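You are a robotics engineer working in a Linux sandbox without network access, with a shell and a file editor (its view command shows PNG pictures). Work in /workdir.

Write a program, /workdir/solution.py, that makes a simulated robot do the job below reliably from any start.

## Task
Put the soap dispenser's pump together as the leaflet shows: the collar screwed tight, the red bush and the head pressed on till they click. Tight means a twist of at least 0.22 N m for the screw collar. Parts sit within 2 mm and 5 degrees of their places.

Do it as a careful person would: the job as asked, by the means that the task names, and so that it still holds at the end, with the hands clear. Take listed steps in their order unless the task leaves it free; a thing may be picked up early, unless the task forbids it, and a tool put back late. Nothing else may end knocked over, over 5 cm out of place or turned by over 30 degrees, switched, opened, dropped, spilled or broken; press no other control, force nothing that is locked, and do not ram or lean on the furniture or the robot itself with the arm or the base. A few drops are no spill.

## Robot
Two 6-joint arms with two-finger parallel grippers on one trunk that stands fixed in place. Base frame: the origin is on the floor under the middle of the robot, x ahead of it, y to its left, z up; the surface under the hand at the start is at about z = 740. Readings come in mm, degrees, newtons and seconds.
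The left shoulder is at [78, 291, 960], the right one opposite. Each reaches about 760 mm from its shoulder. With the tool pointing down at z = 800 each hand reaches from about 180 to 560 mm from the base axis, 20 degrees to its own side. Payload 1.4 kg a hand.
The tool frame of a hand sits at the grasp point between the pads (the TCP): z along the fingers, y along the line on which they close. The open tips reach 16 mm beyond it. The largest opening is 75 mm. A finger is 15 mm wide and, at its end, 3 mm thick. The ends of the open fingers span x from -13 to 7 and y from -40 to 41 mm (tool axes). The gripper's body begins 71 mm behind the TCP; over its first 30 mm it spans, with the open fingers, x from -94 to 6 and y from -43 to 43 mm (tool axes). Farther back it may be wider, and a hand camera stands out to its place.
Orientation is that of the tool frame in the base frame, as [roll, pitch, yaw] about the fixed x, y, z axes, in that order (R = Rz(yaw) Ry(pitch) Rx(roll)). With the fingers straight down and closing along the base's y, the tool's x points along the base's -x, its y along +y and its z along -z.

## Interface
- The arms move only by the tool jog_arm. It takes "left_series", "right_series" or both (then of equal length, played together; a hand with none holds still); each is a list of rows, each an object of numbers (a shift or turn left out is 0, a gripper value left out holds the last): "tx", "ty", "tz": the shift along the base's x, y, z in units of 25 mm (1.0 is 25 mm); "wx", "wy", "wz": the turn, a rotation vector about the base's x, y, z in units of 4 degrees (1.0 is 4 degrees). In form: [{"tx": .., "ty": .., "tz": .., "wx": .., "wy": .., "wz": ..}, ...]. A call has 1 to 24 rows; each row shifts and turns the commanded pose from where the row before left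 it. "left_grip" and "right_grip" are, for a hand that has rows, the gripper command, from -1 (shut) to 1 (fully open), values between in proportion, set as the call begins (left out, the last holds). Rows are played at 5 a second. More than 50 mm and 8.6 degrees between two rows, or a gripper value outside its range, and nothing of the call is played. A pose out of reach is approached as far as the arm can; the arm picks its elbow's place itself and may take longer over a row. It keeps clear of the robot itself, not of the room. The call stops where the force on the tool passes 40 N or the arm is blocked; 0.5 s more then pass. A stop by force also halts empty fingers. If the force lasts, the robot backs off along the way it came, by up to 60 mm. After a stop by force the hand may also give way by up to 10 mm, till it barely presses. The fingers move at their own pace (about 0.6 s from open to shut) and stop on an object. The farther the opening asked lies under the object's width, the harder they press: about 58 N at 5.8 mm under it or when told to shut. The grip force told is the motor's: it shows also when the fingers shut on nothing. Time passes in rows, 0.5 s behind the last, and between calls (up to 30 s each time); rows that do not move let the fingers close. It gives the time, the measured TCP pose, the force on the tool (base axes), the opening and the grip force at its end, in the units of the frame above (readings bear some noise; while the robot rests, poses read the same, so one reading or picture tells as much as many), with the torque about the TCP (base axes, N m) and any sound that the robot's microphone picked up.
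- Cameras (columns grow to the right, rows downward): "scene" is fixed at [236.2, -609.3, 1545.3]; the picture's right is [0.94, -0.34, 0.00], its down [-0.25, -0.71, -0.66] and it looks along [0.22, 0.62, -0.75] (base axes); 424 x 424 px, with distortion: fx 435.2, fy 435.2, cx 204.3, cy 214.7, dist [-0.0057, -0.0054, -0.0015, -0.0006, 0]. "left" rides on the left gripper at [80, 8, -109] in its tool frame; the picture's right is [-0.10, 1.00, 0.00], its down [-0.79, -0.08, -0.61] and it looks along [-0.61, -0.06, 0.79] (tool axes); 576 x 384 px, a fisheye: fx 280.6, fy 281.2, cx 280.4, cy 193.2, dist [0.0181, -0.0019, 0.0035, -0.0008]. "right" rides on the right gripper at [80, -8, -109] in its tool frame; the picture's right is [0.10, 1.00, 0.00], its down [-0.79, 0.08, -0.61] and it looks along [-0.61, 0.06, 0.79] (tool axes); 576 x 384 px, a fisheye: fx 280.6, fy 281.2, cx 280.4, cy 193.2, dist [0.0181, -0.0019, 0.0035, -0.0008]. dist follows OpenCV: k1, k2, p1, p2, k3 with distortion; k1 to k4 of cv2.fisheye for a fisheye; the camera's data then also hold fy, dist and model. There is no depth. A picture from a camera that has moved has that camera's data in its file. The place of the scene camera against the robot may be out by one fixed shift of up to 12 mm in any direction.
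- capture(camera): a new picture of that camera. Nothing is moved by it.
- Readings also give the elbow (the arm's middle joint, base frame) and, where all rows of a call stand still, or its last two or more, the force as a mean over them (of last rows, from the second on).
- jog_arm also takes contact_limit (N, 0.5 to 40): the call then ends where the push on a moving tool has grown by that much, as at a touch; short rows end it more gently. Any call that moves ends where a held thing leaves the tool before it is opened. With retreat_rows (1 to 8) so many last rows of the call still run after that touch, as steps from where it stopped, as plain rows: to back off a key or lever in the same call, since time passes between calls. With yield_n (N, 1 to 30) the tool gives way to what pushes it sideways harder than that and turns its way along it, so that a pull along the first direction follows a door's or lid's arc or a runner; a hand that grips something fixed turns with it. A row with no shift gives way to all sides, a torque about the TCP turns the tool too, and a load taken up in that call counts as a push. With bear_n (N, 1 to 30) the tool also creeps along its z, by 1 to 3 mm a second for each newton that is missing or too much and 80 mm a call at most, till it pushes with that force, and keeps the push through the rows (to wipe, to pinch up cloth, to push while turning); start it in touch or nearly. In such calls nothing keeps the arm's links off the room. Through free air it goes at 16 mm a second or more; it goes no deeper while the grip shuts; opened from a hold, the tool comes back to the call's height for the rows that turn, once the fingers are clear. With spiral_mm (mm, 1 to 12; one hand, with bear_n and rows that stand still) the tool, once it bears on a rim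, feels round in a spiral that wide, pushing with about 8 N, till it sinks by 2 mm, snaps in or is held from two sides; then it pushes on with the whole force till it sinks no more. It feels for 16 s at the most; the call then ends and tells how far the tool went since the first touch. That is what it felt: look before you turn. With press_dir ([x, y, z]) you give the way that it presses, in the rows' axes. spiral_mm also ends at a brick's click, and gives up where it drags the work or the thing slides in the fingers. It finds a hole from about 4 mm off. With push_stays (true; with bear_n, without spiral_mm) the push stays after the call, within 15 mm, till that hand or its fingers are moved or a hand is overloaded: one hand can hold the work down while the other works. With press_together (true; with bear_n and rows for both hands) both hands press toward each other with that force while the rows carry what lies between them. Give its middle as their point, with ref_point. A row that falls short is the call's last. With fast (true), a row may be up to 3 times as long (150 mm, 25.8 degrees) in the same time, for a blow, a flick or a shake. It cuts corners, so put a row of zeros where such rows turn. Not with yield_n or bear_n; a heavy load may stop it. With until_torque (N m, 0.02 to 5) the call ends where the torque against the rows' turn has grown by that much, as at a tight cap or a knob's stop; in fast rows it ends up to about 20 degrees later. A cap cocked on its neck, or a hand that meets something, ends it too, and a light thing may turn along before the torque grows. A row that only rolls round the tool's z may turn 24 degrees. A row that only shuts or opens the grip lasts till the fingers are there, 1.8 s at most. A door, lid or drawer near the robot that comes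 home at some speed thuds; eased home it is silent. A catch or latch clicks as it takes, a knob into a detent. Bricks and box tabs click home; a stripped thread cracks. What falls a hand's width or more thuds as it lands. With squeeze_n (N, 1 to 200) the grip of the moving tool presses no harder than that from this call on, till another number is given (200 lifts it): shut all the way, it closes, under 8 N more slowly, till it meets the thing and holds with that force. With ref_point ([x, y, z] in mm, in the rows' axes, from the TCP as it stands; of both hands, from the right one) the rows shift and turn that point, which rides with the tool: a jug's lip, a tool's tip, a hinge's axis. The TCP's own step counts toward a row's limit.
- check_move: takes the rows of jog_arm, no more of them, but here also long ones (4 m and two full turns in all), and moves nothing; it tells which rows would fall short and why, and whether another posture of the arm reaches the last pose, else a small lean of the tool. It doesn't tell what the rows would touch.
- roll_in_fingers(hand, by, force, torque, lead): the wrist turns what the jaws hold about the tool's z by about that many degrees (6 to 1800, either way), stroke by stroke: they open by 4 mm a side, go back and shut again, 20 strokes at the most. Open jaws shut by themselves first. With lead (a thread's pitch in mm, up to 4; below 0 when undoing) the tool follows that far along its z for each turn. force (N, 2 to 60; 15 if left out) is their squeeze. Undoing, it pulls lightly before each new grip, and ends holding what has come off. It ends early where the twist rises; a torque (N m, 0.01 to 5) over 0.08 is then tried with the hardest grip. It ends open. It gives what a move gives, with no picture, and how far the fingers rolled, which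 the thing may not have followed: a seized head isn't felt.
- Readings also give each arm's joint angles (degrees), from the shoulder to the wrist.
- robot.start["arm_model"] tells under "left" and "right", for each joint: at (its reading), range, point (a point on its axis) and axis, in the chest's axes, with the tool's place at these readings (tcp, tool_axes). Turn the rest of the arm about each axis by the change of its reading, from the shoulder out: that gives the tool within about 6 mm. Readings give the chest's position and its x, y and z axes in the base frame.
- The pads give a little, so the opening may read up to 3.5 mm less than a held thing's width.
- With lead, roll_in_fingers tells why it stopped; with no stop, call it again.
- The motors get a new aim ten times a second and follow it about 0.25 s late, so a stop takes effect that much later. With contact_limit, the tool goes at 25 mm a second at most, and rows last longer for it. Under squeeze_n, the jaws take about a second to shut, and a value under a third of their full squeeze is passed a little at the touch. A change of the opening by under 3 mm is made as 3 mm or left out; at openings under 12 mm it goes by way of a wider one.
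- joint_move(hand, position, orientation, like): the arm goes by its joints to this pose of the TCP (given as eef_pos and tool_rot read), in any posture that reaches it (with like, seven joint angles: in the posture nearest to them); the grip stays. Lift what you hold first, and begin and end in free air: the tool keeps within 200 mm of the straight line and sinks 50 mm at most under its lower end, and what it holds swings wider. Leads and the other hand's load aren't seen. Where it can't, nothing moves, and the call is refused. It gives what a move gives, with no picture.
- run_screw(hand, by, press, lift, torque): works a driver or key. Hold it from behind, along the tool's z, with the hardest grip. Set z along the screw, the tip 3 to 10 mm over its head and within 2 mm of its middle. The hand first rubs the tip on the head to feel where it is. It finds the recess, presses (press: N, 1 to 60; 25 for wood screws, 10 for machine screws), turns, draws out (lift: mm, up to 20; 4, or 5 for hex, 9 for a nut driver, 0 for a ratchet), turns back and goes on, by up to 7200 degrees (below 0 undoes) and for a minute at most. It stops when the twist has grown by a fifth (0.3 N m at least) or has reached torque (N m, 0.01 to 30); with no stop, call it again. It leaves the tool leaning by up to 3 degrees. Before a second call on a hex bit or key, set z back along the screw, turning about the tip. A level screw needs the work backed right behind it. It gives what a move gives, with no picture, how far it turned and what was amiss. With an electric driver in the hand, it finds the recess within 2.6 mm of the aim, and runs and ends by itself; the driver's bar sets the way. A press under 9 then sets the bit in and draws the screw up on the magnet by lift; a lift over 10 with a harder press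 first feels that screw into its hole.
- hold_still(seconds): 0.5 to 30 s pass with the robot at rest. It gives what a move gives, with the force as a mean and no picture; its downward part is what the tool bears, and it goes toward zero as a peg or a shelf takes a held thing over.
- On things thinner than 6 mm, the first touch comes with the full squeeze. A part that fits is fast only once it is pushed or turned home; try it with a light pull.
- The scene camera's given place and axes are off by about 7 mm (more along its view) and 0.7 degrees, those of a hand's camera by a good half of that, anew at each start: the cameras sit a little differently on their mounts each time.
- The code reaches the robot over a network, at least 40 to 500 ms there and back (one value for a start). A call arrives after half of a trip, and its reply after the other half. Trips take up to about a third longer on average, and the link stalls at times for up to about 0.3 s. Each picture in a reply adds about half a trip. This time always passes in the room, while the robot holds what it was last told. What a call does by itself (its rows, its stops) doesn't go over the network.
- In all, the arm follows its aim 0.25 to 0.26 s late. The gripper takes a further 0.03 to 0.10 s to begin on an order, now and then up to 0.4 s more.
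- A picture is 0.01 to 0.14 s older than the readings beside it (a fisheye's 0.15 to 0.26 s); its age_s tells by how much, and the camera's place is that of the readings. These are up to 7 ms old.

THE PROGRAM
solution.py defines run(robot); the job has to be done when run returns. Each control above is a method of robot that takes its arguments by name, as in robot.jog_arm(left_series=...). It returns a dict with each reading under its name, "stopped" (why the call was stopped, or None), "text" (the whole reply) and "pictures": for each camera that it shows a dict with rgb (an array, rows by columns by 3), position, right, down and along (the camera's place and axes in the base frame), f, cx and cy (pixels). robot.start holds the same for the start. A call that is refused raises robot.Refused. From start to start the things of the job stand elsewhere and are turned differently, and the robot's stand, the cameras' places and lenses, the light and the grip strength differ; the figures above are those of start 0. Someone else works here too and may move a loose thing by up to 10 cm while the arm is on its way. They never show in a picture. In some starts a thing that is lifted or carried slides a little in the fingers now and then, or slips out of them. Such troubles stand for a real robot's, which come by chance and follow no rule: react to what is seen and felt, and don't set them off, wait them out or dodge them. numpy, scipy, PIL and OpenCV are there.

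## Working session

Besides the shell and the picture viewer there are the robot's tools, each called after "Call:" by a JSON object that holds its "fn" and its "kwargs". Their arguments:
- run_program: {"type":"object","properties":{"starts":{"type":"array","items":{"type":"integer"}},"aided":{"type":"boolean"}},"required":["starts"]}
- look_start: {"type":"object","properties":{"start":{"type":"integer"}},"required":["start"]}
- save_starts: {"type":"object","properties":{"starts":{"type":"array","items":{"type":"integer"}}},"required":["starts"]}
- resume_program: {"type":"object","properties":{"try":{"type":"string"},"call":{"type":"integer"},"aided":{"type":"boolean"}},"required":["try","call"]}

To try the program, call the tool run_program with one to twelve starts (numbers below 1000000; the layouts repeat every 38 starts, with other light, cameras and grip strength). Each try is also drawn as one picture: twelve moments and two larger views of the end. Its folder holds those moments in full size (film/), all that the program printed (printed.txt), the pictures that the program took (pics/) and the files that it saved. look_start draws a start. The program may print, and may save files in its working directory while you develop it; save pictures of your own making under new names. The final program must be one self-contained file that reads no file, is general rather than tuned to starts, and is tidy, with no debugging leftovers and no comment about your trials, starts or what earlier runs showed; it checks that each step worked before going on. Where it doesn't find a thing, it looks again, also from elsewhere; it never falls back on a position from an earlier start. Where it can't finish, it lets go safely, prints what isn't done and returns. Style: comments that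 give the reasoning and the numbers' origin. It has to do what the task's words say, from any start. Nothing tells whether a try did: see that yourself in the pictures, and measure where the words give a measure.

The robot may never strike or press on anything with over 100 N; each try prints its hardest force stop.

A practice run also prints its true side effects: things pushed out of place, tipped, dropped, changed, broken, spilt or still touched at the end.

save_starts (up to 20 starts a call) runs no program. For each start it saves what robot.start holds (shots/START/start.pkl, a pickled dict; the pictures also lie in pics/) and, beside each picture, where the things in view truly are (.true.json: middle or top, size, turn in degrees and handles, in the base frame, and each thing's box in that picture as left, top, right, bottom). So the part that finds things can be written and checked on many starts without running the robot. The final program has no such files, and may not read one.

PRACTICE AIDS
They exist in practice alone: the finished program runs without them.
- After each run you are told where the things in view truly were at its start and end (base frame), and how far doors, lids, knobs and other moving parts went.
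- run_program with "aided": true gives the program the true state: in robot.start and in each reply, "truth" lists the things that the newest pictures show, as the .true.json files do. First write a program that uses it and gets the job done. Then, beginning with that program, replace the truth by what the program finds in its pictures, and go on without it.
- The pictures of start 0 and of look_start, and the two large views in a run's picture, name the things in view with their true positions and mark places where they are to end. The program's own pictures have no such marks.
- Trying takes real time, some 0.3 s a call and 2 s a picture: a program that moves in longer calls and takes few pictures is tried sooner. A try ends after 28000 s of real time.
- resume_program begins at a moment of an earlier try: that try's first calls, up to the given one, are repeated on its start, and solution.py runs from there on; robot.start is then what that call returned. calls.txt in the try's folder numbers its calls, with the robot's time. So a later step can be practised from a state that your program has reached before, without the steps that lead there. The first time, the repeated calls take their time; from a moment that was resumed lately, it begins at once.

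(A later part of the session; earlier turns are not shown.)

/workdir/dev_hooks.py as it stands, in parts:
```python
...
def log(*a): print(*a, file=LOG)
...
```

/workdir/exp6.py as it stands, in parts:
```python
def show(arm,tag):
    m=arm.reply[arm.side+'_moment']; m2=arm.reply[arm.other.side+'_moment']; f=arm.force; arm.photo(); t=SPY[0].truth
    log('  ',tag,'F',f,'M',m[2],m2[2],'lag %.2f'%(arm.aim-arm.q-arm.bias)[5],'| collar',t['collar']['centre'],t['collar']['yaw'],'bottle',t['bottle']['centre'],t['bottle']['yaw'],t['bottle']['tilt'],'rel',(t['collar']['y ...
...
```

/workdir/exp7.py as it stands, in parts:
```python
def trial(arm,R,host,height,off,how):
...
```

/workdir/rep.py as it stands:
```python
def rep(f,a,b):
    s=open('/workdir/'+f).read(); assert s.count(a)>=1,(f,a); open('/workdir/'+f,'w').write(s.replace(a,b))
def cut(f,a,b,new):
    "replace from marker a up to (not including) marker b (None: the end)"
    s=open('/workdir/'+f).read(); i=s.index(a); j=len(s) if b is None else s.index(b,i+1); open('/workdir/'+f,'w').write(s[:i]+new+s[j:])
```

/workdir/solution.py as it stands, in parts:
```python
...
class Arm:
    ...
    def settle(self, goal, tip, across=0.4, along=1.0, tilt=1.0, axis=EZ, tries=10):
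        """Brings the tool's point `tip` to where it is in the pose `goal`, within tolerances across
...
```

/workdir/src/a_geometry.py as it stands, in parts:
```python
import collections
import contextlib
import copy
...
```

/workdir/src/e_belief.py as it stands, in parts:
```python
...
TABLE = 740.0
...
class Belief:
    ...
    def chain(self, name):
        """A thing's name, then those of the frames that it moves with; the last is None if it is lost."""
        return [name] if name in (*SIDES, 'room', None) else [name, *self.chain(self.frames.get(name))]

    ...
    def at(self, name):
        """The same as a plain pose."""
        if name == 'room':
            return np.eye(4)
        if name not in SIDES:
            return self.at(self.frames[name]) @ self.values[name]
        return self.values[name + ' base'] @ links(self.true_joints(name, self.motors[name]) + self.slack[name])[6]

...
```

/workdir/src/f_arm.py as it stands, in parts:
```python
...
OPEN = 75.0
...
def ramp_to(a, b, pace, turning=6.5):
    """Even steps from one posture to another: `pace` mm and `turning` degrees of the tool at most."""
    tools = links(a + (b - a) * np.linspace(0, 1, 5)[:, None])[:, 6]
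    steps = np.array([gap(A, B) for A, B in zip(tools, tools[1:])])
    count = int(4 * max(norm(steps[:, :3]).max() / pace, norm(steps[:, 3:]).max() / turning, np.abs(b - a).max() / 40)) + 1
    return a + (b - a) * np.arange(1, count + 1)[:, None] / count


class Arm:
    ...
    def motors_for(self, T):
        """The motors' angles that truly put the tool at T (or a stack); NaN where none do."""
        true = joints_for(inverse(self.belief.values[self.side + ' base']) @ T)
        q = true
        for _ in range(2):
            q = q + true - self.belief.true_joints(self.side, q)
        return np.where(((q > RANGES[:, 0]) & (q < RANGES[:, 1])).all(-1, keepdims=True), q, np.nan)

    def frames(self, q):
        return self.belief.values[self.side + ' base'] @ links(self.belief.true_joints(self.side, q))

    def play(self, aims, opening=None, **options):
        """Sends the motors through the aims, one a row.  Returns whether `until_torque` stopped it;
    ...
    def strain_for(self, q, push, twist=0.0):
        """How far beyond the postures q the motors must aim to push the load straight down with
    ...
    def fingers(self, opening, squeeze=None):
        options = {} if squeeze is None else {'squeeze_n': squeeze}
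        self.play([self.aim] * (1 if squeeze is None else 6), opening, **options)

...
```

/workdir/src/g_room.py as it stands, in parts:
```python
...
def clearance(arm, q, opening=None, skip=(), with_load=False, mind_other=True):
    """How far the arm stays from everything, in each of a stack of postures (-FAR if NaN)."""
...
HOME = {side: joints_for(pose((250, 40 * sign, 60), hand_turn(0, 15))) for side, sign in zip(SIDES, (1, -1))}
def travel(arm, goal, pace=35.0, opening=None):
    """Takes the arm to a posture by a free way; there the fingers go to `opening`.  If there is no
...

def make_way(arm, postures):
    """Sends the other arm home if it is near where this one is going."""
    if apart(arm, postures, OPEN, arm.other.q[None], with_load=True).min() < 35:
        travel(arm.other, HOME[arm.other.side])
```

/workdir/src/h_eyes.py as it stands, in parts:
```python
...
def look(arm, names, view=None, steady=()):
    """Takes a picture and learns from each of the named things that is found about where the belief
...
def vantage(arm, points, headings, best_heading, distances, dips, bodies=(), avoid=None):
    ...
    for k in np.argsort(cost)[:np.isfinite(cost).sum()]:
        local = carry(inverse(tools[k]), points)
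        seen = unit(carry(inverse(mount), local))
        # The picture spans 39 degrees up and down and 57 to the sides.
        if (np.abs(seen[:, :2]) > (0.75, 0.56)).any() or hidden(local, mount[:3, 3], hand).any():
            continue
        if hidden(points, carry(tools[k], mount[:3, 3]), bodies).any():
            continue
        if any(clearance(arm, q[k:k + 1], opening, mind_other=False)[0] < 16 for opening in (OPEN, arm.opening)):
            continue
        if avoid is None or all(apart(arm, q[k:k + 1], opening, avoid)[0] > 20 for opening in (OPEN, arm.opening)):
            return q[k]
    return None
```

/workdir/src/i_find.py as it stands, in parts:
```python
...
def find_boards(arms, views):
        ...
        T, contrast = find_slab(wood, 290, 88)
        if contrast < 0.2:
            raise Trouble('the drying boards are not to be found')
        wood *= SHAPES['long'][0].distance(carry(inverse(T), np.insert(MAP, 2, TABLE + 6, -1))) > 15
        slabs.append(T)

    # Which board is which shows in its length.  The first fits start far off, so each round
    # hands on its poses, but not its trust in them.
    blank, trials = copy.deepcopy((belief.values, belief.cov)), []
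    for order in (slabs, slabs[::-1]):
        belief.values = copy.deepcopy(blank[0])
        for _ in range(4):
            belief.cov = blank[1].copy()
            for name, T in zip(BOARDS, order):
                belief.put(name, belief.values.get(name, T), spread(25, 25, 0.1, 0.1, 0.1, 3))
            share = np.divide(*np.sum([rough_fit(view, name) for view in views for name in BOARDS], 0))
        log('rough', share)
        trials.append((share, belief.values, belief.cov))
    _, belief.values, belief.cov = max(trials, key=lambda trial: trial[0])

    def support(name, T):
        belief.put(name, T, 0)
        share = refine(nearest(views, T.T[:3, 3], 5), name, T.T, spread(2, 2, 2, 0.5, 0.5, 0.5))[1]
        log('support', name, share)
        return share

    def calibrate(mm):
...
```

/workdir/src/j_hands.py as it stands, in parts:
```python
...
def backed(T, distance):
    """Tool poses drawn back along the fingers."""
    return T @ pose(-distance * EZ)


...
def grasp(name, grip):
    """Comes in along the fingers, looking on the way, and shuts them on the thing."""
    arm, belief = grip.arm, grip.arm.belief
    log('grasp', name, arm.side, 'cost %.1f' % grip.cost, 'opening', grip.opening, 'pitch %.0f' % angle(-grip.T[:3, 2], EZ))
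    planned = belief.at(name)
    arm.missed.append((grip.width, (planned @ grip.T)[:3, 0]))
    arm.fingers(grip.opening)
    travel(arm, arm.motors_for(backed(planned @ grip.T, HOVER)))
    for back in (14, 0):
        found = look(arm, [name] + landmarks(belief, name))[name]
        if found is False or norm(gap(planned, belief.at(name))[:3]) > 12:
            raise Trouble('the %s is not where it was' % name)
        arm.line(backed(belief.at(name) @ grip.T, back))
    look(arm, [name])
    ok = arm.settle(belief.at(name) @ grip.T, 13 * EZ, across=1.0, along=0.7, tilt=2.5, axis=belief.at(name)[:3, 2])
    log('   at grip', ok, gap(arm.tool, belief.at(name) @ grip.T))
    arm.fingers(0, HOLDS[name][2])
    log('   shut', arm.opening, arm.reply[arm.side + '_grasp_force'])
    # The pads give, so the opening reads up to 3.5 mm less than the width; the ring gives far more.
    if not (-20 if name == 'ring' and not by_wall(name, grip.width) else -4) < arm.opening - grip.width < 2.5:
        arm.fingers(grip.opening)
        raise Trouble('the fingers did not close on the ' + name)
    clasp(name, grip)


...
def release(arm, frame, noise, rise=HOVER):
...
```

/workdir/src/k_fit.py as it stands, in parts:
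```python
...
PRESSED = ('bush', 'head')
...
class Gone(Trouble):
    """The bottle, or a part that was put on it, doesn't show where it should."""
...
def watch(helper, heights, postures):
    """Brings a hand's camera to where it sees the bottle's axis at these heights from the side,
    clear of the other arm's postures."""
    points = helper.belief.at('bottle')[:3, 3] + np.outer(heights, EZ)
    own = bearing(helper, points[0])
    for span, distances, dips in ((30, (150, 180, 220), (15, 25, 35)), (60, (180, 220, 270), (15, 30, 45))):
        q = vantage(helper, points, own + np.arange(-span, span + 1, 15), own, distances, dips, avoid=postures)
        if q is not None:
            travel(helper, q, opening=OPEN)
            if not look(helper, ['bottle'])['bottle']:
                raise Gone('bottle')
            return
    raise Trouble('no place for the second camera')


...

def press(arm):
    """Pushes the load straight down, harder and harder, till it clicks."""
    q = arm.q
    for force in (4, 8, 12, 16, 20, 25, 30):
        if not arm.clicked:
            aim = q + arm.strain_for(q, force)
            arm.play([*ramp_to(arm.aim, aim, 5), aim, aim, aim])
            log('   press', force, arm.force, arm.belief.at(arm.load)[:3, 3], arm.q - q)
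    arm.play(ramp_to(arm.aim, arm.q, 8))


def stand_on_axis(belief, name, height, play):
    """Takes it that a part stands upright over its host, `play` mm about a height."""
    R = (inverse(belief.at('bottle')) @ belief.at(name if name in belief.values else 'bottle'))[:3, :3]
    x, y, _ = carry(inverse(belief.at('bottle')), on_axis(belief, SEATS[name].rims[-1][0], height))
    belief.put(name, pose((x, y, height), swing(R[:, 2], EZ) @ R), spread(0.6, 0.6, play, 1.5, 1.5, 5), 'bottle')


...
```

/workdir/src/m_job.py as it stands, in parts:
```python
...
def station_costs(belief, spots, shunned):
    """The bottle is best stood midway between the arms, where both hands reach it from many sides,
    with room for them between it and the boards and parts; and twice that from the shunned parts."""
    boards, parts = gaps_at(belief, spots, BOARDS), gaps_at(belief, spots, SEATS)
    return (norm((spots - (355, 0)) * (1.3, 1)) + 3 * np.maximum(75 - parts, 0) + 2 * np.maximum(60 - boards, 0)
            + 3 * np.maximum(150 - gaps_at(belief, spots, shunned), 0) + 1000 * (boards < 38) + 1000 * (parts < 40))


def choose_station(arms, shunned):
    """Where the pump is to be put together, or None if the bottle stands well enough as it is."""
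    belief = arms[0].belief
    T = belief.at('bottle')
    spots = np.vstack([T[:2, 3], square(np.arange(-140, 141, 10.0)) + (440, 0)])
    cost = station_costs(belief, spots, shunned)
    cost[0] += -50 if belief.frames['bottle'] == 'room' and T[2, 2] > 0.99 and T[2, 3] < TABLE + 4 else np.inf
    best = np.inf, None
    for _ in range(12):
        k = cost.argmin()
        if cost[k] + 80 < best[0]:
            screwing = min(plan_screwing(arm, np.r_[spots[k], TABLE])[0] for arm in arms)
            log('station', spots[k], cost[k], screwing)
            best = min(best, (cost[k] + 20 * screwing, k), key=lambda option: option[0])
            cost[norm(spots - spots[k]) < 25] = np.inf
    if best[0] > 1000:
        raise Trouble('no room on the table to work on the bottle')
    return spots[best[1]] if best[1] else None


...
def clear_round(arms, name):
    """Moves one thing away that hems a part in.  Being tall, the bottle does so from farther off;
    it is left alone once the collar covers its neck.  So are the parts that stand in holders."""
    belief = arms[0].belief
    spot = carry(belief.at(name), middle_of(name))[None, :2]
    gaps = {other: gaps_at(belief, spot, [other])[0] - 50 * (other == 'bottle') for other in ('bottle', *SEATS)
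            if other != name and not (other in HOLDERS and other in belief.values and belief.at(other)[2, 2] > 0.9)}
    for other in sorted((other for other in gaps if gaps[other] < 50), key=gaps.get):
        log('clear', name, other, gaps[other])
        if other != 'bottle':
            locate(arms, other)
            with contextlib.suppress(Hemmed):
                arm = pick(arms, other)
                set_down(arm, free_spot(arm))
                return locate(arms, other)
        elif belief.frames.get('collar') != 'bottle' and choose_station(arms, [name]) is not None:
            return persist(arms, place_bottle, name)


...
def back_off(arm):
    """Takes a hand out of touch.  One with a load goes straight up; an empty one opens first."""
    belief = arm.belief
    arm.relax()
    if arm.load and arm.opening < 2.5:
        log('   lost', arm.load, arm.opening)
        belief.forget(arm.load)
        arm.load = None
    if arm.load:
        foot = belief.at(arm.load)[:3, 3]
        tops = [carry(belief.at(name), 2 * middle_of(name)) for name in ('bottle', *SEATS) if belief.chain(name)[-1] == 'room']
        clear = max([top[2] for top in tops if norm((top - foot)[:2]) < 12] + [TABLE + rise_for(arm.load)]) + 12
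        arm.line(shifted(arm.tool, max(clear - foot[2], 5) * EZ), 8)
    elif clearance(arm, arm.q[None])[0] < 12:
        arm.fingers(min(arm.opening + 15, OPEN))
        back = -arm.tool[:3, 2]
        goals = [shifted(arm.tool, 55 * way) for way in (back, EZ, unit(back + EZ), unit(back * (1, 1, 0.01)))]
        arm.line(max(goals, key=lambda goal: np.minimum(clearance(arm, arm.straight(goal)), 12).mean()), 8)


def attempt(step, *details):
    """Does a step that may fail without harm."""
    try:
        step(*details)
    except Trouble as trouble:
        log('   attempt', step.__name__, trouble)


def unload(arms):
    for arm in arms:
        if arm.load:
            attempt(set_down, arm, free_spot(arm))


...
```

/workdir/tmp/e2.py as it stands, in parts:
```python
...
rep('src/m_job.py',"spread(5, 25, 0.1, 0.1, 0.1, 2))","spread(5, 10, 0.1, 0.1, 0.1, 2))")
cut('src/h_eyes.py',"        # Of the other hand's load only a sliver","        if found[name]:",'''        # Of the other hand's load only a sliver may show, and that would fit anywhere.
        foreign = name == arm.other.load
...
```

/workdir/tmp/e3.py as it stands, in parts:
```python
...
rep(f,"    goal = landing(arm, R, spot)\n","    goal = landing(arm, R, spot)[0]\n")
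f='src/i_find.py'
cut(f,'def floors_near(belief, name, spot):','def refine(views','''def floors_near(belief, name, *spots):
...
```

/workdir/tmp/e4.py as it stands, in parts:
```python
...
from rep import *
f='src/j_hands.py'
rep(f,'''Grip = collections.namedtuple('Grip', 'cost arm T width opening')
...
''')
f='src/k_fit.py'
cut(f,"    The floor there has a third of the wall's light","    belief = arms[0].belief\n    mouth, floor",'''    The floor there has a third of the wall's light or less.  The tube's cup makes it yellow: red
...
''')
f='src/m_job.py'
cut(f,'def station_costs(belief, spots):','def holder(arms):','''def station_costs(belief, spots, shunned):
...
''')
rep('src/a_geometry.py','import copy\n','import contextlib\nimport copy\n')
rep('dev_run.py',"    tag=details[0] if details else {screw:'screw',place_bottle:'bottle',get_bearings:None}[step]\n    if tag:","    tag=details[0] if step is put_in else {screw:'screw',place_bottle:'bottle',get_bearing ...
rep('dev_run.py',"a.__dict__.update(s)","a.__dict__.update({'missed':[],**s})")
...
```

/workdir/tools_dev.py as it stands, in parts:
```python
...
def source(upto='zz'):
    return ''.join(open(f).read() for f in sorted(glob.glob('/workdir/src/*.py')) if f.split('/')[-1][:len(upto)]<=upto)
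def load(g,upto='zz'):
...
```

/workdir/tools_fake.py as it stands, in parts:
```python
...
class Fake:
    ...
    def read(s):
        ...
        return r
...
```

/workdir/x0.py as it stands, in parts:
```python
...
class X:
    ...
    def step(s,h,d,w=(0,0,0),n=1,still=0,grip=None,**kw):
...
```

```bash
cd /workdir && cat src/l_screw.py; awk '/CHECKPOINT head/{f=1} f' runs/058_start208/log.txt | grep -v "^      \(fit\|try\|still\)" | grep -v "   look" | cut -c1-150 | head -40
```

```text
# ======================================================================================
# Screwing the collar down.
# ======================================================================================

STACK = ['bottle', *SEATS][:-1]
WIDE = 52           # the opening with which the fingers swing back round the collar


def collar_grips(arm, centre, headings, pitch, raised=0):
    """Postures with the fingers round the collar.  Their tips stay at one height while it sinks."""
    foot = np.r_[centre[:2], TABLE + raised]
    return arm.motors_for(np.array([shifted(hand_on(143, heading, pitch), foot) for heading in headings]))


def longest_run(good):
    edges = np.flatnonzero(np.diff(np.r_[0, good, 0])).reshape(-1, 2)
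    return np.arange(*max(edges, key=np.ptp, default=(0, 0)))


def plan_screwing(arm, foot):
    """For a bottle that stands at `foot`: how the other hand can hold its body, and which way and
    how far this one can then turn the collar.  Returns (cost, the turning arm, the holding hand's
    pose, its way back, the stroke's headings, the turning hand's pitch), or just (inf,)."""
    holder = arm.other
    holds = np.array([shifted(hand_on(floor, bearing(holder, foot) + h, pitch), foot) for h in range(-180, 180, 15)
                      for pitch, floor in ((-65, 70), (-70, 70), (-70, 80), (-70, 90), (-76, 90), (74, 80), (82, 92))])
    backs = -50 * unit(holds[:, :3, 2] * (1, 1, 0))
    drawn = holds.copy()
    drawn[:, :3, 3] += backs
    q = np.array([holder.motors_for(holds), holder.motors_for(drawn)])
    room = np.min([clearance(holder, stage, OPEN, STACK, mind_other=False) for stage in q], 0)
    # A holding hand with its camera underneath sees the bottle poorly.
    costs = strain(q).max(0) / 4 + np.maximum(12 - room, 0) / 3 + (holds[:, 2, 0] < 0)
    headings, best = bearing(arm, foot) + np.arange(130, -131, -5), (np.inf,)
    for pitch in (15, 25, 35):
        # The turning hand must be able to rise from anywhere on its stroke.
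        grips = np.array([collar_grips(arm, foot, headings, pitch, raised) for raised in (0, 25, 60)])
        usable = (clearance(arm, grips[0], WIDE, STACK, mind_other=False) > 10) & ~np.isnan(grips).any((0, 2))
        for k in np.flatnonzero((room > 4) & (costs < best[0] - 1) & usable.any()):
            gaps = np.zeros(len(headings))
            gaps[usable] = apart(arm, grips[:, usable].reshape(-1, 6), WIDE, q[0, k][None], 62).reshape(3, -1).min(0)
            for margin in (10, 15, 20, 25):
                run = longest_run(gaps > margin)
                cost = costs[k] + 25 / max(len(run) - 5, 1) + (25 - margin) / 5
                if len(run) > 9 and cost < best[0]:
                    best = cost, arm, holds[k], backs[k], headings[run], pitch
    return best


def hold_bottle(holder, hold, back):
    belief = holder.belief
    planned = belief.at('bottle')[:3, 3]
    holder.fingers(OPEN)
    travel(holder, holder.motors_for(shifted(hold, back)))
    for away in (back / 2, 0):
        look(holder, ['bottle'])
        goal = shifted(hold, belief.at('bottle')[:3, 3] - planned + away)
        holder.line(goal)
    holder.settle(goal, 10 * EZ, across=1.0, along=2, tilt=1.5)
    holder.fingers(0, 50)
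    log('   holding', holder.opening)
    if abs(holder.opening - 59) > 4:
        raise Trouble('the fingers did not close on the bottle')


def twist(arm):
    """The clockwise twist that an arm's motors put on the collar, and the least of it that the other's take up."""
    return arm.reply[arm.side + '_moment'][2], -arm.reply[arm.other.side + '_moment'][2]


def tighten(arm, room):
    """Winds up the twist, for `room` degrees at most.  Returns whether it reached the mark."""
    arm.fingers(0, 55)
    start = arm.q
    for want in (0.5, 0.7, 0.8, 0.9) + (1.0,) * 8 + (1.2,) * 8:
        arm.play([arm.q + arm.strain_for(arm.q, 5, want)] * 3)
        log('   tighten', want, twist(arm), (arm.q - start)[5])
        if twist(arm)[0] > 0.48 and twist(arm)[1] > 0.3:
            return True
        if norm(gap(arm.frames(start)[6], arm.tool)[3:]) > room:
            break
    return False


def swing_round(arm, path, end):
    here = norm(path - arm.q).argmin()
    arm.follow(path[np.linspace(here, end, abs(end - here) + 1).round().astype(int)])


def screw(arms):
    """One hand holds the bottle, as it would spin on the table at 0.2 N m; the other turns."""
    belief = arms[0].belief
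    foot = belief.at('bottle')[:3, 3]
    plan = min((plan_screwing(arm, foot) for arm in arms), key=lambda plan: plan[0])
    if len(plan) == 1:
        raise Trouble('no room for a hand on the bottle')
    _, arm, hold, back, headings, pitch = plan
    log('screw', plan[0], arm.side, headings[[0, -1]], pitch)
    above = collar_grips(arm, foot, headings, pitch, 60)
    entry = strain(above).argmin()
    travel(arm.other, HOME[arm.other.side])
    travel(arm, above[entry], opening=WIDE)
    # Resting on the thread's start, the collar's foot is at 135 mm; screwed home, at 129.
    stand_on_axis(belief, 'collar', 133, 3)
    if not look(arm, ['collar', 'bottle'])['collar']:
        raise Gone('bottle')
    hold_bottle(arm.other, hold, back)
    path = collar_grips(arm, belief.at('collar')[:3, 3], headings, pitch)
    arm.line(arm.frames(path[entry])[6], 10)
    # The thread takes about two turns.  The last 20 degrees of a stroke are kept for tightening.
    for stroke in range(1100 // int(np.ptp(headings[:-4])) + 3):
        swing_round(arm, path, 0)
        if stroke < 3:
            look(arm, ['collar', 'bottle'])
            path = collar_grips(arm, belief.at('collar')[:3, 3], headings, pitch)
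        arm.settle(arm.frames(path[0])[6], 13 * EZ, across=1.2, along=2, tilt=2)
        arm.fingers(0, 20)
        if abs(arm.opening - 40) > 3:
            raise Trouble('the fingers did not close on the collar')
        stopped = arm.follow(path[1:-4], free=False, push=5, until_torque=0.15)
        log('   stroke', stopped, twist(arm))
        tight = (stopped or twist(arm)[0] > 0.2) and tighten(arm, 20)
        arm.relax()
        arm.fingers(WIDE)
        if tight:
            break
    else:
        raise Trouble('the collar does not get tight')
    swing_round(arm, path, entry)
    arm.follow([above[entry]], 15)
    arm.other.fingers(OPEN)
    arm.other.line(shifted(arm.other.tool, back))
    belief.loosen('bottle', spread(3, 3, 0, 0, 0, 10))
    stand_on_axis(belief, 'collar', 131, 3)
    found = [look(eye, ['bottle', 'collar'])['collar'] for eye in arms]
    log('   collar', found, belief.values['collar'][:3, 3])
    return not any(found) or belief.values['collar'][2, 3] < 132.5
CHECKPOINT head call 827 real 1549 cpu 240
   locate head 2 0.94
      head    belief [551.6  350.31 752.94] tilt 0.0 sd [1.03 0.95 0.44] truth [550.0, 345.0, 753.0] 0 [740.0, 765.0]
grasp head left cost 3.6 opening 46 pitch 25
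   at grip True [-1.1  -0.29 -0.13 -0.77 -0.04 -2.09]
   shut 30.7 27.2
   in hand head lean 25 tips 12.6 opening 30.7 [ 8.86 -0.01 28.18]
DROP head [484.06  69.29 910.3 ]
   ! 850 jog_arm None | heard: thud
TROUBLE ('head',) DROP head
   lost head 0.0
   seated head [False, None] [  0.45  -0.61 188.  ] tilt 0.0
SEATED head False
      bottle  belief [408.39 -10.33 811.58] tilt 0.0 sd [0.69 0.71 0.17] truth [404.0, -13.0, 811.0] 0 [740.0, 882.0]
   search head 0.92 [490.93  64.93 743.09] 25.0
   locate head 2 0.85
      head    belief [508.26  59.57 749.47] tilt 25.3 sd [0.88 0.79 0.43] truth [503.0, 57.0, 749.0] 26 [725.0, 774.0]
grasp head left cost 4.9 opening 46 pitch 45
   at grip True [-0.67 -0.05  0.64  0.03  0.24 -0.88]
   shut 30.7 27.7
   in hand head lean 48 tips 14.2 opening 30.7 [16.81 -0.35 25.63]
   in hand head lean 46 tips 13.7 opening 30.7 [17.22 -0.3  24.43]
   lined up 0.6 [-0.31 -0.1   4.73] tilt 0.4
   dipped [-0.68  0.7  -2.1 ] [-1.1  2.2  0.6]
   in [-0.68  0.7   0.9 ] [-1.1  2.2  0.6]
   press 4 [ 0.7  -0.83  2.47] [405.39  -8.61 928.21] [0.02 0.43 0.54 0.21 0.06 0.01]
   press 8 [ 0.28 -0.42  5.24] [404.48  -7.63 926.42] [0.01 0.43 0.8  0.18 0.01 0.12]
   press 12 [-0.1   0.03  8.41] [403.79  -6.89 923.82] [-0.03  0.61  1.    0.12 -0.08  0.2 ]
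   ! 918 jog_arm stopped in row 9 (left hand): the arm was blocked; the commanded pose is now the measured one | heard: snap / stops so far: 1 / stopp
TROUBLE ('head',) stopped in row 9 (left hand): the arm was blocked
   ! 919 jog_arm None | stops so far: 1
   ! 920 jog_arm None | stops so far: 1
   ! 921 jog_arm None | stops so far: 1
   in hand head lean 45 tips 13.6 opening 30.7 [16.76 -0.24 24.73]
   ! 923 jog_arm None | stops so far: 1
   ! 925 jog_arm None | stops so far: 1
SHORT left [-40.92  12.48  96.85  28.53   0.46  -3.58] [-40.93  13.99  97.72  32.1    0.7   -3.28] [ 31.33   1.81 116.79  36.08  14.22  32.41]
   ! 926 jog_arm None | stops so far: 1
TROUBLE ('head',) the left arm fell short of its aim
   ! 927 jog_arm None | stops so far: 1
```

```bash
cd /workdir && cp -r src tmp/src_bak10 && python3 - <<'EOF'
from rep import *
rep('src/h_eyes.py',"""        if any(clearance(arm, q[k:k + 1], opening, mind_other=False)[0] < 16 for opening in (OPEN, arm.opening)):
""","""        if any(clearance(arm, q[k:k + 1], opening, mind_other=False)[0] < 16 for opening in (OPEN, OPEN / 2, 0)):
""")
rep('src/g_room.py','def make_way(arm, postures):','''def ready_fingers(arm, opening):
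    """Sets the opening.  The hand goes home first if the fingers would meet anything on their way."""
    if min(clearance(arm, arm.q[None], width)[0] for width in np.linspace(arm.opening, opening, 5)) < 8:
        travel(arm, HOME[arm.side])
    arm.fingers(opening)


def make_way(arm, postures):''')
rep('src/j_hands.py',"""    arm.fingers(grip.opening)
    travel(arm, arm.motors_for(backed(planned""","""    ready_fingers(arm, grip.opening)
    travel(arm, arm.motors_for(backed(planned""")
rep('src/k_fit.py',"""            if not look(helper, ['bottle'])['bottle']:
                raise Gone('bottle')
""","""            # Little of the bottle itself may show once its neck is covered.
            marks = [name for name in ('bottle', 'barrel', 'collar') if 'bottle' in helper.belief.chain(name)]
            if not any(look(helper, marks).values()):
                raise Gone('bottle')
""")
cut('src/k_fit.py','def press(arm):','def stand_on_axis','''def press(arm):
    """Pushes the load straight down, harder and harder, till it clicks.  If the robot stops the push,
    the part is to be let go all the same, as it may be fast by then."""
    q = arm.q
    with contextlib.suppress(Trouble):
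        for force in (4, 8, 12, 16, 20, 25, 30):
            if not arm.clicked:
                aim = q + arm.strain_for(q, force)
                arm.play([*ramp_to(arm.aim, aim, 5), aim, aim, aim])
                log('   press', force, arm.force, arm.belief.at(arm.load)[:3, 3], arm.q - q)
    arm.play(ramp_to(arm.aim, arm.q, 8))


''')
rep('src/m_job.py',"""    cost = station_costs(belief, spots, shunned)
    cost[0] += -50 if belief.frames['bottle'] == 'room' and T[2, 2] > 0.99 and T[2, 3] < TABLE + 4 else np.inf
""","""    stands = belief.frames['bottle'] == 'room' and T[2, 2] > 0.99 and T[2, 3] < TABLE + 4
    # The collar covers the neck that the bottle is carried by.
    if stands and belief.frames.get('collar') == 'bottle':
        return None
    cost = station_costs(belief, spots, shunned)
    cost[0] -= (150 if 'bottle' in belief.frames.values() else 50) if stands else -np.inf
""")
rep('src/m_job.py',"""        elif belief.frames.get('collar') != 'bottle' and choose_station""","""        elif choose_station""")
rep('src/m_job.py',"""Being tall, the bottle does so from farther off;
    it is left alone once the collar covers its neck.  So are the parts that stand in holders.""","""Being tall, the bottle does so from farther off.
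    The parts that stand in holders are left alone.""")
rep('src/m_job.py',"""        arm.load = None
    if arm.load:
        foot""","""        arm.load = None
    if arm.load in PRESSED and arm.clicked:
        release(arm, 'bottle', np.zeros((6, 6)), 60)
    elif arm.load:
        foot""")
EOF
grep -n "clicked" src/*.py; awk '/CHECKPOINT barrel/{f=1} /CHECKPOINT tube/{f=0} f' runs/058_start213/log.txt | grep -v "^      \(fit\|try\|still\)" | grep -v "   look" | cut -c1-150 | head -70
```

```text
src/f_arm.py:37:        self.other, self.grey, self.clicked = None, None, False
src/f_arm.py:72:        self.clicked |= 'snap' in str(reply.get('heard'))
src/k_fit.py:177:            if not arm.clicked:
src/k_fit.py:253:    clicked = name in PRESSED and any(arm.clicked for arm in arms)
src/k_fit.py:254:    return not sunk and (clicked or height < rest + SLIGHT[name] and tilt < 6)
src/m_job.py:143:        arm.clicked = False
src/m_job.py:163:    if arm.load in PRESSED and arm.clicked:
CHECKPOINT barrel call 228 real 563 cpu 127
   locate barrel 2 0.94
      barrel  belief [527.25 311.75 780.01] tilt 0.0 sd [1.27 1.04 0.45] truth [534.0, 312.0, 780.0] 0 [740.0, 820.0]
grasp barrel left cost 2.5 opening 45.5 pitch 15
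   at grip True [-0.31 -0.03  0.11  0.01  0.19 -0.14]
   shut 31.4 7.8
   in hand barrel lean 15 tips 65.2 opening 31.4 [21.05 -0.9  79.  ]
DROP barrel [515.72 145.99 879.05]
   ! 250 jog_arm None | heard: thud
TROUBLE ('barrel',) DROP barrel
   lost barrel 0.0
   seated barrel [False, False] [ 0.43 -0.66 79.6 ] tilt 0.1
SEATED barrel False
      bottle  belief [362.61   3.48 811.89] tilt 0.1 sd [0.84 0.8  0.18] truth [372.0, 2.0, 811.0] 0 [740.0, 882.0]
   search barrel 0.69 [429.38 132.02 758.27] 91.0
   locate barrel 2 0.49
   search barrel 0.75 [433.54 132.67 758.65] 92.0
   locate barrel 2 0.54
   search barrel 0.69 [504.58 139.73 786.13] 116.0
   locate barrel 2 0.66
   locate barrel 2 0.74
      barrel  belief [457.53 131.58 768.63] tilt 91.8 sd [1.   1.15 0.86] truth [465.0, 137.0, 774.0] 107 [745.0, 803.0]
grasp barrel right cost 14.9 opening 39.5 pitch 55
TROUBLE ('barrel',) the barrel is not where it was
   locate barrel 2 0.60
   locate barrel 2 0.60
   locate barrel 2 0.71
   locate barrel 2 0.82
   locate barrel 2 0.50
TROUBLE ('barrel',) the barrel is not to be found
   seated barrel [False, None] [ 0.57 -0.54 79.6 ] tilt 0.2
SEATED barrel False
      bottle  belief [362.19   0.52 811.93] tilt 0.2 sd [0.77 0.78 0.16] truth [372.0, 2.0, 811.0] 0 [740.0, 882.0]
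   search barrel 0.95 [491.79  74.82 749.84] 80.0
   locate barrel 2 0.97
      barrel  belief [460.86  96.62 756.5 ] tilt 80.4 sd [0.51 0.87 0.95] truth [469.0, 99.0, 756.0] 80 [728.0, 785.0]
grasp barrel right cost 5.3 opening 35.6 pitch 90
   at grip True [ 0.11  0.5   0.27 -0.59  0.83  0.22]
   shut 20.5 12.8
   in hand barrel lean 91 tips 32.1 opening 20.5 [39.24  0.7  12.42]
grasp barrel left cost 3.0 opening 45.5 pitch 15
   at grip True [ 0.14 -0.19  0.06  0.2   0.15  0.08]
   shut 30.1 13.0
   in hand barrel lean 15 tips 63.6 opening 30.1 [18.97 -0.3  77.82]
   in hand barrel lean 15 tips 63.9 opening 30.1 [18.92 -0.24 78.18]
   lined up 0.6 [ 0.59 -0.64  4.31] tilt 1.0
   dipped [-1.23  0.52 -4.57] [-0.4 -0.2  0.2]
   lower [-0.84  0.49 -2.78] [ 1.8 -2.6  0.5]
   lower [-0.87  1.32 -2.13] [ 2.5 -3.1  1.2]
   lower [-0.96  0.44 -0.52] [1.  0.5 0. ]
   lower [-0.13  0.74 -0.87] [ 0.1 -0.1  0.5]
   lower [-0.11 -0.03  1.65] [-0.3 -0.8  1.7]
   in [-0.11 -0.03  2.21] [-0.3 -0.8  1.7]
   seated barrel [True, True] [ 0.37 -0.51 77.63] tilt 0.4
SEATED barrel True
      barrel  belief [362.22  -0.47 858.6 ] tilt 0.4 sd [0.83 0.8  0.4 ] truth [372.0, 1.0, 858.0] 0 [818.0, 898.0]
      bottle  belief [361.78   0.34 811.97] tilt 0.1 sd [0.72 0.69 0.15] truth [372.0, 2.0, 811.0] 0 [740.0, 882.0]
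```

```bash
cd /workdir && python3 - <<'EOF'
from rep import *
rep('src/m_job.py',"""    cost[0] -= (150 if 'bottle' in belief.frames.values() else 50) if stands else -np.inf
""","""    # Leaving it where it is saves a move, and that is worth more once it holds parts.
    cost[0] = cost[0] - (150 if 'bottle' in belief.frames.values() else 50) if stands else np.inf
""")
EOF
grep -n "log(" src/*.py | grep -v "np.log" | grep -v "^[^:]*:[0-9]*: *log(.*)$"; cat src/b_solids.py src/c_parts.py; python3 -m pyflakes --version; python3 -m pylint --version 2>&1 | head -1
```

```text
# ======================================================================================
# Solids: what a body of known shape looks like from a given eye, and what it hides.
# ======================================================================================

# An outline is a table with one row per point: its place, the edge's direction, the way
# out of the body (zero on a crease, which has the body on both sides), and the length of
# edge that the point stands for.
PLACE, ALONG, OUTWARD, LENGTH = slice(0, 3), slice(3, 6), slice(6, 9), 9
SKIN = 0.3          # a sight line has to go this deep into a body to count as blocked


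class Solid:
    """Subclasses give `edges` (place, direction, the two face normals, length, convexity), and
    a ball that holds the body (`middle`, `extent`)."""

    def sharp_outline(self, eye):
        place, along, first, second, length, convex = self.edges
        sight = eye - place
        faces = np.sum(first * sight, 1) > 0, np.sum(second * sight, 1) > 0
        rim = (faces[0] ^ faces[1]) & convex
        crease = faces[0] & faces[1] & (np.sum(first * second, 1) < 0.8)
        return np.c_[place, along, (first + second) * rim[:, None], length][rim | crease]

    def outline(self, eye):
        return self.sharp_outline(eye)


class Round(Solid):
    """A body turned about z.  The profile (radius, height) runs counter-clockwise."""

    CELLS = 8       # cells per mm of the table that says what lies inside

    def __init__(self, colour, profile, at=(0, 0, 0)):
        self.colour, self.at = colour, np.array(at, float)
        self.profile = V = np.array(profile, float)
        self.sides = np.roll(V, -1, 0) - V
        self.normals = unit(self.sides[:, ::-1] * [1, -1])
        self.low, self.high, self.radius = V[:, 1].min(), V[:, 1].max(), V[:, 0].max()
        rows = []
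        for i, (r, z) in enumerate(V):
            count = int(2 * np.pi * r / 0.6)
            a = (np.arange(count) + 0.5) * 2 * np.pi / max(count, 1)
            out, one = np.c_[np.cos(a), np.sin(a), 0 * a], np.ones(count)
            m, n = self.normals[i - 1], self.normals[i]
            rows.append((self.at + r * out + z * EZ, np.cross(EZ, out), m[0] * out + m[1] * EZ,
                         n[0] * out + n[1] * EZ, 0.6 * one, (m[0] * n[1] > m[1] * n[0]) & (one > 0)))
        self.edges = [np.concatenate(column) for column in zip(*rows)]
        self.middle = self.at + (self.low + self.high) / 2 * EZ
        self.extent = np.hypot(self.radius, (self.high - self.low) / 2)
        cells = np.zeros((int((self.high - self.low + 2) * self.CELLS),
                          int((self.radius + 1) * self.CELLS)), np.uint8)
        corners = (V - [0, self.low - 1]) * self.CELLS * 16
        cv2.fillPoly(cells, [corners.round().astype(np.int32)], 1, shift=4)
        self.cells = cv2.erode(cells, np.ones((2 * round(SKIN * self.CELLS) + 1,) * 2, np.uint8)) > 0

    def outline(self, eye):
        """The sharp edges, and the two lines where the sight grazes each outer wall."""
        rows = [self.sharp_outline(eye)]
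        e = eye - self.at
        for (r, z), side, n in zip(self.profile, self.sides, self.normals):
            cosine = (r - n[1] * (e[2] - z) / n[0]) / (norm(e[:2]) + 1e-9) if n[0] > 1e-3 else 2
            if abs(cosine) >= 1:
                continue
            count = max(1, int(norm(side) / 0.6))
            share = (np.arange(count)[:, None] + 0.5) / count
            for a in np.arctan2(e[1], e[0]) + np.arccos(cosine) * np.array([1, -1]):
                out = np.array([np.cos(a), np.sin(a), 0])
                along = side[0] * out + side[1] * EZ
                rest = np.r_[unit(along), n[0] * out + n[1] * EZ, norm(side) / count]
                rows.append(np.c_[self.at + r * out + z * EZ + share * along, np.tile(rest, (count, 1))])
        return np.vstack(rows)

    def blocks(self, points, eye):
        """Which of the points this body hides: the sight lines are walked through its hull."""
        P, D = points - self.at, unit(eye - points)
        a, b = np.sum(D[:, :2] ** 2, 1) + 1e-9, np.sum(P[:, :2] * D[:, :2], 1)
        root = np.sqrt(np.maximum(b * b - a * (np.sum(P[:, :2] ** 2, 1) - self.radius ** 2), 0))
        ends = np.sort((np.array([[self.low], [self.high]]) - P[:, 2]) / (D[:, 2] + 1e-9), 0)
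        near = np.maximum(np.maximum((-b - root) / a, ends[0]), 0)
        far = np.minimum(np.minimum((root - b) / a, ends[1]), norm(eye - points))
        hit = far > near
        if hit.any():
            span = (far - near)[hit]
            steps = near[hit, None] + span[:, None] * np.linspace(0, 1, int(span.max() / 0.8) + 3)
            Q = P[hit, None] + D[hit, None] * steps[..., None]
            i = ((Q[..., 2] - self.low + 1) * self.CELLS + 0.5).astype(int)
            j = (np.hypot(Q[..., 0], Q[..., 1]) * self.CELLS + 0.5).astype(int)
            hit[hit] = self.cells[i, j].any(1)
        return hit

    def distance(self, points):
        P = points - self.at
        d = np.c_[norm(P[:, :2]), P[:, 2]][:, None] - self.profile
        share = np.clip(np.sum(d * self.sides, 2) / np.sum(self.sides ** 2, 1), 0, 1)
        return norm(d - share[..., None] * self.sides).min(1)


class Block(Solid):
    """The convex hull of some corners."""

    def __init__(self, colour, corners, spacing=1.0):
        self.colour, self.corners = colour, np.array(corners, float)
        self.middle = self.corners.mean(0)
        self.extent = norm(self.corners - self.middle).max()
        hull = ConvexHull(self.corners)
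        self.planes = np.unique(hull.equations.round(6), axis=0)
        rows = []
        for i, (triangle, neighbours) in enumerate(zip(hull.simplices, hull.neighbors)):
            for k, j in enumerate(neighbours):
                first, second = hull.equations[[i, j], :3]
                if i < j and first @ second < 0.9999:
                    a, b = self.corners[np.delete(triangle, k)]
                    count = max(1, int(norm(b - a) / spacing))
                    share = (np.arange(count)[:, None] + 0.5) / count
                    rest = unit(b - a), first, second, norm(b - a) / count, True
                    rows.append([a + share * (b - a)] + [np.repeat([v], count, 0) for v in rest])
        self.edges = [np.concatenate(column) for column in zip(*rows)]

    def blocks(self, points, eye):
        start = points @ self.planes[:, :3].T + self.planes[:, 3] + SKIN
        end = self.planes[:, :3] @ eye + self.planes[:, 3] + SKIN
        crossing = start / (start - end + 1e-12)
        enters = np.where(start > 0, np.where(end > 0, 2, crossing), 0).max(1)
        leaves = np.where((start <= 0) & (end > 0), crossing, 1).min(1)
        return enters < leaves

    def distance(self, points):
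        return (points @ self.planes[:, :3].T + self.planes[:, 3]).max(-1)


def box(colour, xs, ys, zs, spacing=1.0):
    return Block(colour, [(x, y, z) for x in xs for y in ys for z in zs], spacing)


def cup(colour, outer, inner, low, high, at=(0, 0, 0)):
    return Round(colour, [(inner, low), (outer, low), (outer, high), (inner, high)], at)


def hidden(points, eye, bodies):
    """Which points the bodies [(solids, pose)] hide from the eye."""
    out = np.zeros(len(points), bool)
    for solids, T in bodies:
        back = inverse(T)
        P, e = carry(back, points), carry(back, eye)
        sight = unit(P - e)
        for solid in solids:
            near = ~out & (norm(np.cross(sight, solid.middle - e)) < solid.extent)
            if near.any():
                out[near] = solid.blocks(P[near], e)
    return out


# ======================================================================================
# The things of the job, each with its foot at z = 0.  Their measures come from fitting these
# shapes to close pictures of them.
# ======================================================================================

SHAPES = {
    'ring': [Round('orange', [(11.3, 0), (12.1, 0), (12.9, 2), (12.9, 5.9), (16.4, 5.9), (16.4, 9.9), (11.3, 9.9)])],
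    'barrel': [Round('white', [(4, 0), (8.7, 0), (10.8, 4), (10.8, 68.7), (16, 68.7), (16, 71.8), (10.8, 71.8),
                               (10.8, 80.2), (8.75, 80.2), (8.75, 6), (4, 2)])],
    'tube': [Round('yellow', [(0, 0), (3, 0), (3, 60), (8.1, 60), (8.1, 70), (6.5, 70), (2, 64), (0, 64)])],
    'ball': [Round('blue', [(6 * np.sin(a), 6 - 6 * np.cos(a)) for a in np.linspace(0, np.pi, 19)])],
    'spring': [cup('steel', 8, 0, 0, 36)],
    'piston': [Round('grey', [(0, 0), (7.45, 0), (8.25, 0.8), (8.25, 11.3), (7.45, 12.1), (4.7, 12.1), (4.7, 65.2),
                              (3.3, 66.6), (0, 66.6)])],
    'bush': [Round('crimson', [(6.3, 0), (7.3, 0), (8.2, 2), (8.2, 6), (10.6, 6), (10.6, 15.1), (5.3, 15.1), (5.3, 9)])],
    'collar': [Round('teal', [(17.5, 0), (20.6, 0), (20.6, 22.5), (11.7, 22.5), (11.7, 20.4), (17.5, 20.4)])],
    'head': [Round('teal', [(5, 0), (7.8, 0), (7.8, 11.8), (15.9, 15.6), (15.9, 24.5), (12.6, 25.8), (0, 25.8), (0, 12), (5, 12)]),
             Block('teal', [(x, side * y, z) for x, y in ((13, 6.6), (41.1, 3.55)) for side in (1, -1) for z in (17.3, 22.7)])],
    'bottle': [Round('green', [(0, 0), (28, 0), (30, 2), (30, 34.2), (0, 34.2)]),
               cup('teal', 30.1, 0, 34.2, 89.2),
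               Round('green', [(0, 89.2), (30, 89.2), (30, 105.7), (16.5, 124.2), (16.5, 142), (13.25, 142), (13.25, 100), (0, 100)])],
    # The two drying boards with their holders and pegs, and the leaflet on its stand.
    'long': [box('wood', (-160, 160), (-44.2, 44.2), (0, 12), 2), cup('wood', 7, 4, 12, 74, (128, 0, 0)),
             cup('wood', 11.8, 9.3, 12, 20, (64, 0, 0)), cup('wood', 16.3, 13.8, 12, 19.6), cup('wood', 5.3, 0, 12, 25.6, (-64, 0, 0))],
    'short': [box('wood', (-128, 128), (-44.2, 44.2), (0, 12), 2), cup('wood', 13.7, 11.2, 12, 62, (-96, 0, 0)),
              cup('wood', 5, 3, 12, 18, (-32, 0, 0)), cup('wood', 4.4, 0, 12, 31.4, (32, 0, 0)), cup('wood', 11.3, 8.8, 12, 20, (96, 0, 0))],
    'leaflet': [Block('white', [(x, y, z) for y in (-210, 210) for x, z in ((0, 0), (193, 0), (133, 265))], 4)]}


def gripper(opening):
    """The fingers (a tip and a root each) and, last, the body behind them, in the tool's frame.
    A section gives z, the edge towards the camera and the far edge (x), inner and outer face (y)."""
    sections = [(15.1, 6.9, -5.9, -0.1, 2.6), (-12.9, 7.9, -29.6, 0.7, 6.8), (-58, 9.5, -67.8, 2.1, 23.7)]
    rings = [[(near, inner, z), (near, outer, z), (far, inner, z), (far, inner + 2, z)]
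             for z, near, far, inner, outer in sections]
    fingers = [Block('black', (np.array(a + b) + [0, opening / 2, 0]) * [1, side, 1])
               for a, b in zip(rings, rings[1:]) for side in (1, -1)]
    reach = max(45, opening / 2 + 26)
    return fingers + [box('black', (-94, 11), (-reach, reach), (-130, -53), 20)]
python3.13: No module named pylint
python3.13: No module named pyflakes
```

```bash
cd /workdir && python3 - <<'EOF'
from rep import *
rep('src/a_geometry.py','import collections\n','''"""Puts the soap dispenser's pump together in the leaflet's order: seal ring, barrel, dip tube, ball,
spring and piston; then the red bush (pressed), the collar (screwed) and the head (pressed).

The arms' readings are several millimetres off, and the parts fit within about one.  So the known
shapes of the things are fitted to the hand cameras' pictures, and one Kalman filter learns from these
fits where the things and the hands truly are.  The bottle is stood between the arms.  For each part,
one hand brings it while the other hand's camera watches from the side, and both then check that it
sits in its place.  A step that fails is begun anew from what the pictures then show."""

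import collections
''')
cut('src/m_job.py','def attempt(step','def unload','''def attempt(step, *details):
    """Does a step that may fail without harm."""
    with contextlib.suppress(Trouble):
        step(*details)


''')
rep('src/j_hands.py',"    ok = arm.settle(belief.at(name) @ grip.T","    arm.settle(belief.at(name) @ grip.T")
rep('src/j_hands.py',"log('   at grip', ok, ","log('   at grip', ")
rep('src/i_find.py',"blank, trials = ","blank, outcomes = ")
rep('src/i_find.py',"trials.append(","outcomes.append(")
rep('src/i_find.py',"max(trials, key=lambda trial: trial[0])","max(outcomes, key=lambda outcome: outcome[0])")
open('dev_run.py','a').write('''
def attempt(step,*details):
    try: step(*details)
    except Trouble as trouble: log('   attempt',step.__name__,trouble)
''')
EOF
cat > build.py <<'EOF'
import sys,glob,base64,zlib,pickle,re
s=''.join(open(f).read() for f in sorted(glob.glob('/workdir/src/*.py')))
if sys.argv[1:]: s+='\nCK=[]\n'
else: s=re.sub(r'(?m)^ *log\(.*\)\n','',s)
for f in sys.argv[1:]:
    if f.endswith('.pkl'):
        raw=open(f,'rb').read(); s+='\nCK.append(%r)\n'%base64.b64encode(zlib.compress(raw)); print(f,'resume at call',pickle.loads(raw)['calls'])
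    else: s+=open(f).read()
open('/workdir/solution.py','w').write(s); compile(s,'solution.py','exec'); print(len(s.split('\n')),'lines')
EOF
cat > lint.py <<'EOF'
"unused names in solution.py"
import ast,re,builtins,sys
src=open('/workdir/solution.py').read(); t=ast.parse(src)
loads=[n.id for n in ast.walk(t) if isinstance(n,ast.Name) and isinstance(n.ctx,ast.Load)]+[n.attr for n in ast.walk(t) if isinstance(n,ast.Attribute) and isinstance(n.ctx,ast.Load)]
tops=set()
for n in t.body:
    if isinstance(n,(ast.FunctionDef,ast.ClassDef)): tops.add(n.name)
    elif isinstance(n,(ast.Import,ast.ImportFrom)): tops|={a.asname or a.name for a in n.names}
    else: tops|={m.id for m in ast.walk(n) if isinstance(m,ast.Name) and isinstance(m.ctx,ast.Store)}
print('unused top',[n for n in tops if n not in loads])
print('unused attr',{n.attr for n in ast.walk(t) if isinstance(n,ast.Attribute) and isinstance(n.ctx,ast.Store) and n.attr not in loads})
fs=[n for n in t.body if isinstance(n,ast.FunctionDef)]+[m for n in t.body if isinstance(n,ast.ClassDef) for m in n.body if isinstance(m,ast.FunctionDef)]
for f in fs:
    if f.name not in loads and not f.name.startswith('__') and f.name!='run': print('unused function',f.name)
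    st={n.id for n in ast.walk(f) if isinstance(n,ast.Name) and isinstance(n.ctx,ast.Store)}|{n.arg for n in ast.walk(f) if isinstance(n,ast.arg)}|{n.name for n in ast.walk(f) if isinstance(n,(ast.ExceptHandler,ast.FunctionDef)) and n is not f and n.name}
    ld={n.id for n in ast.walk(f) if isinstance(n,ast.Name) and isinstance(n.ctx,ast.Load)}
    if st-ld-{'_','self'}: print(f.name,'unused',st-ld-{'_','self'})
    if ld-st-tops-set(dir(builtins)): print(f.name,'UNDEFINED',ld-st-tops-set(dir(builtins)))
    if (st&tops): print(f.name,'shadows',st&tops)
L=src.split('\n'); print('long lines',sum(len(l)>120 for l in L),max(map(len,L)))
EOF
python3 build.py && python3 lint.py; grep -n -i "trial\|earlier run\|start [0-9]\|debug\|TODO" solution.py
```

```text
2694 lines
unused top ['_']
unused attr {'whole'}
angle shadows {'a'}
swing shadows {'a'}
box shadows {'x', 'y', 'z'}
hidden shadows {'sight'}
gripper shadows {'side', 'a', 'z'}
ramp shadows {'x'}
misfit shadows {'sight', 'side'}
links shadows {'a'}
joints_for shadows {'_', 'x', 'y', 'z'}
ramp_to shadows {'a'}
finger_balls shadows {'x', 'y', 'z'}
arm_balls shadows {'side', 'x', 'y', 'z'}
load_balls shadows {'z'}
route shadows {'a'}
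bearing shadows {'_', 'y', 'x'}
table_grey shadows {'_', 'y', 'x'}
vantage shadows {'_', 'sight'}
find_boards shadows {'_'}
nearest shadows {'_'}
likeliest shadows {'x', 'y', 'z'}
recognise unused {'belief'}
survey shadows {'x', 'y', 'z'}
hand_on shadows {'sign'}
hand_balls shadows {'side'}
choose_grip shadows {'_'}
fingertips shadows {'x', 'y'}
held_well shadows {'_'}
meetings shadows {'_'}
hand_over unused {'taker'}
choose_landing shadows {'_'}
set_down shadows {'_'}
insert shadows {'_'}
stand_on_axis shadows {'_', 'x', 'y'}
peer shadows {'_', 'a'}
seated shadows {'_'}
plan_screwing shadows {'holder', 'run'}
hold_bottle shadows {'holder'}
screw shadows {'_'}
choose_station shadows {'_'}
take shadows {'_'}
run shadows {'side'}
sharp_outline shadows {'sight'}
__init__ shadows {'a', 'z'}
outline shadows {'side', 'a', 'z'}
blocks shadows {'a'}
__init__ shadows {'a'}
__init__ shadows {'table_grey'}
unused function ray
ray shadows {'_'}
__init__ shadows {'_'}
closeness shadows {'_'}
__init__ shadows {'side', 'a'}
true_joints shadows {'side'}
camera shadows {'side'}
move shadows {'side'}
shake shadows {'side'}
__init__ shadows {'side'}
note shadows {'side', 'a'}
motors_for shadows {'_'}
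play shadows {'a'}
strain_for shadows {'twist'}
follow shadows {'a'}
settle shadows {'attempt'}
long lines 27 145
```

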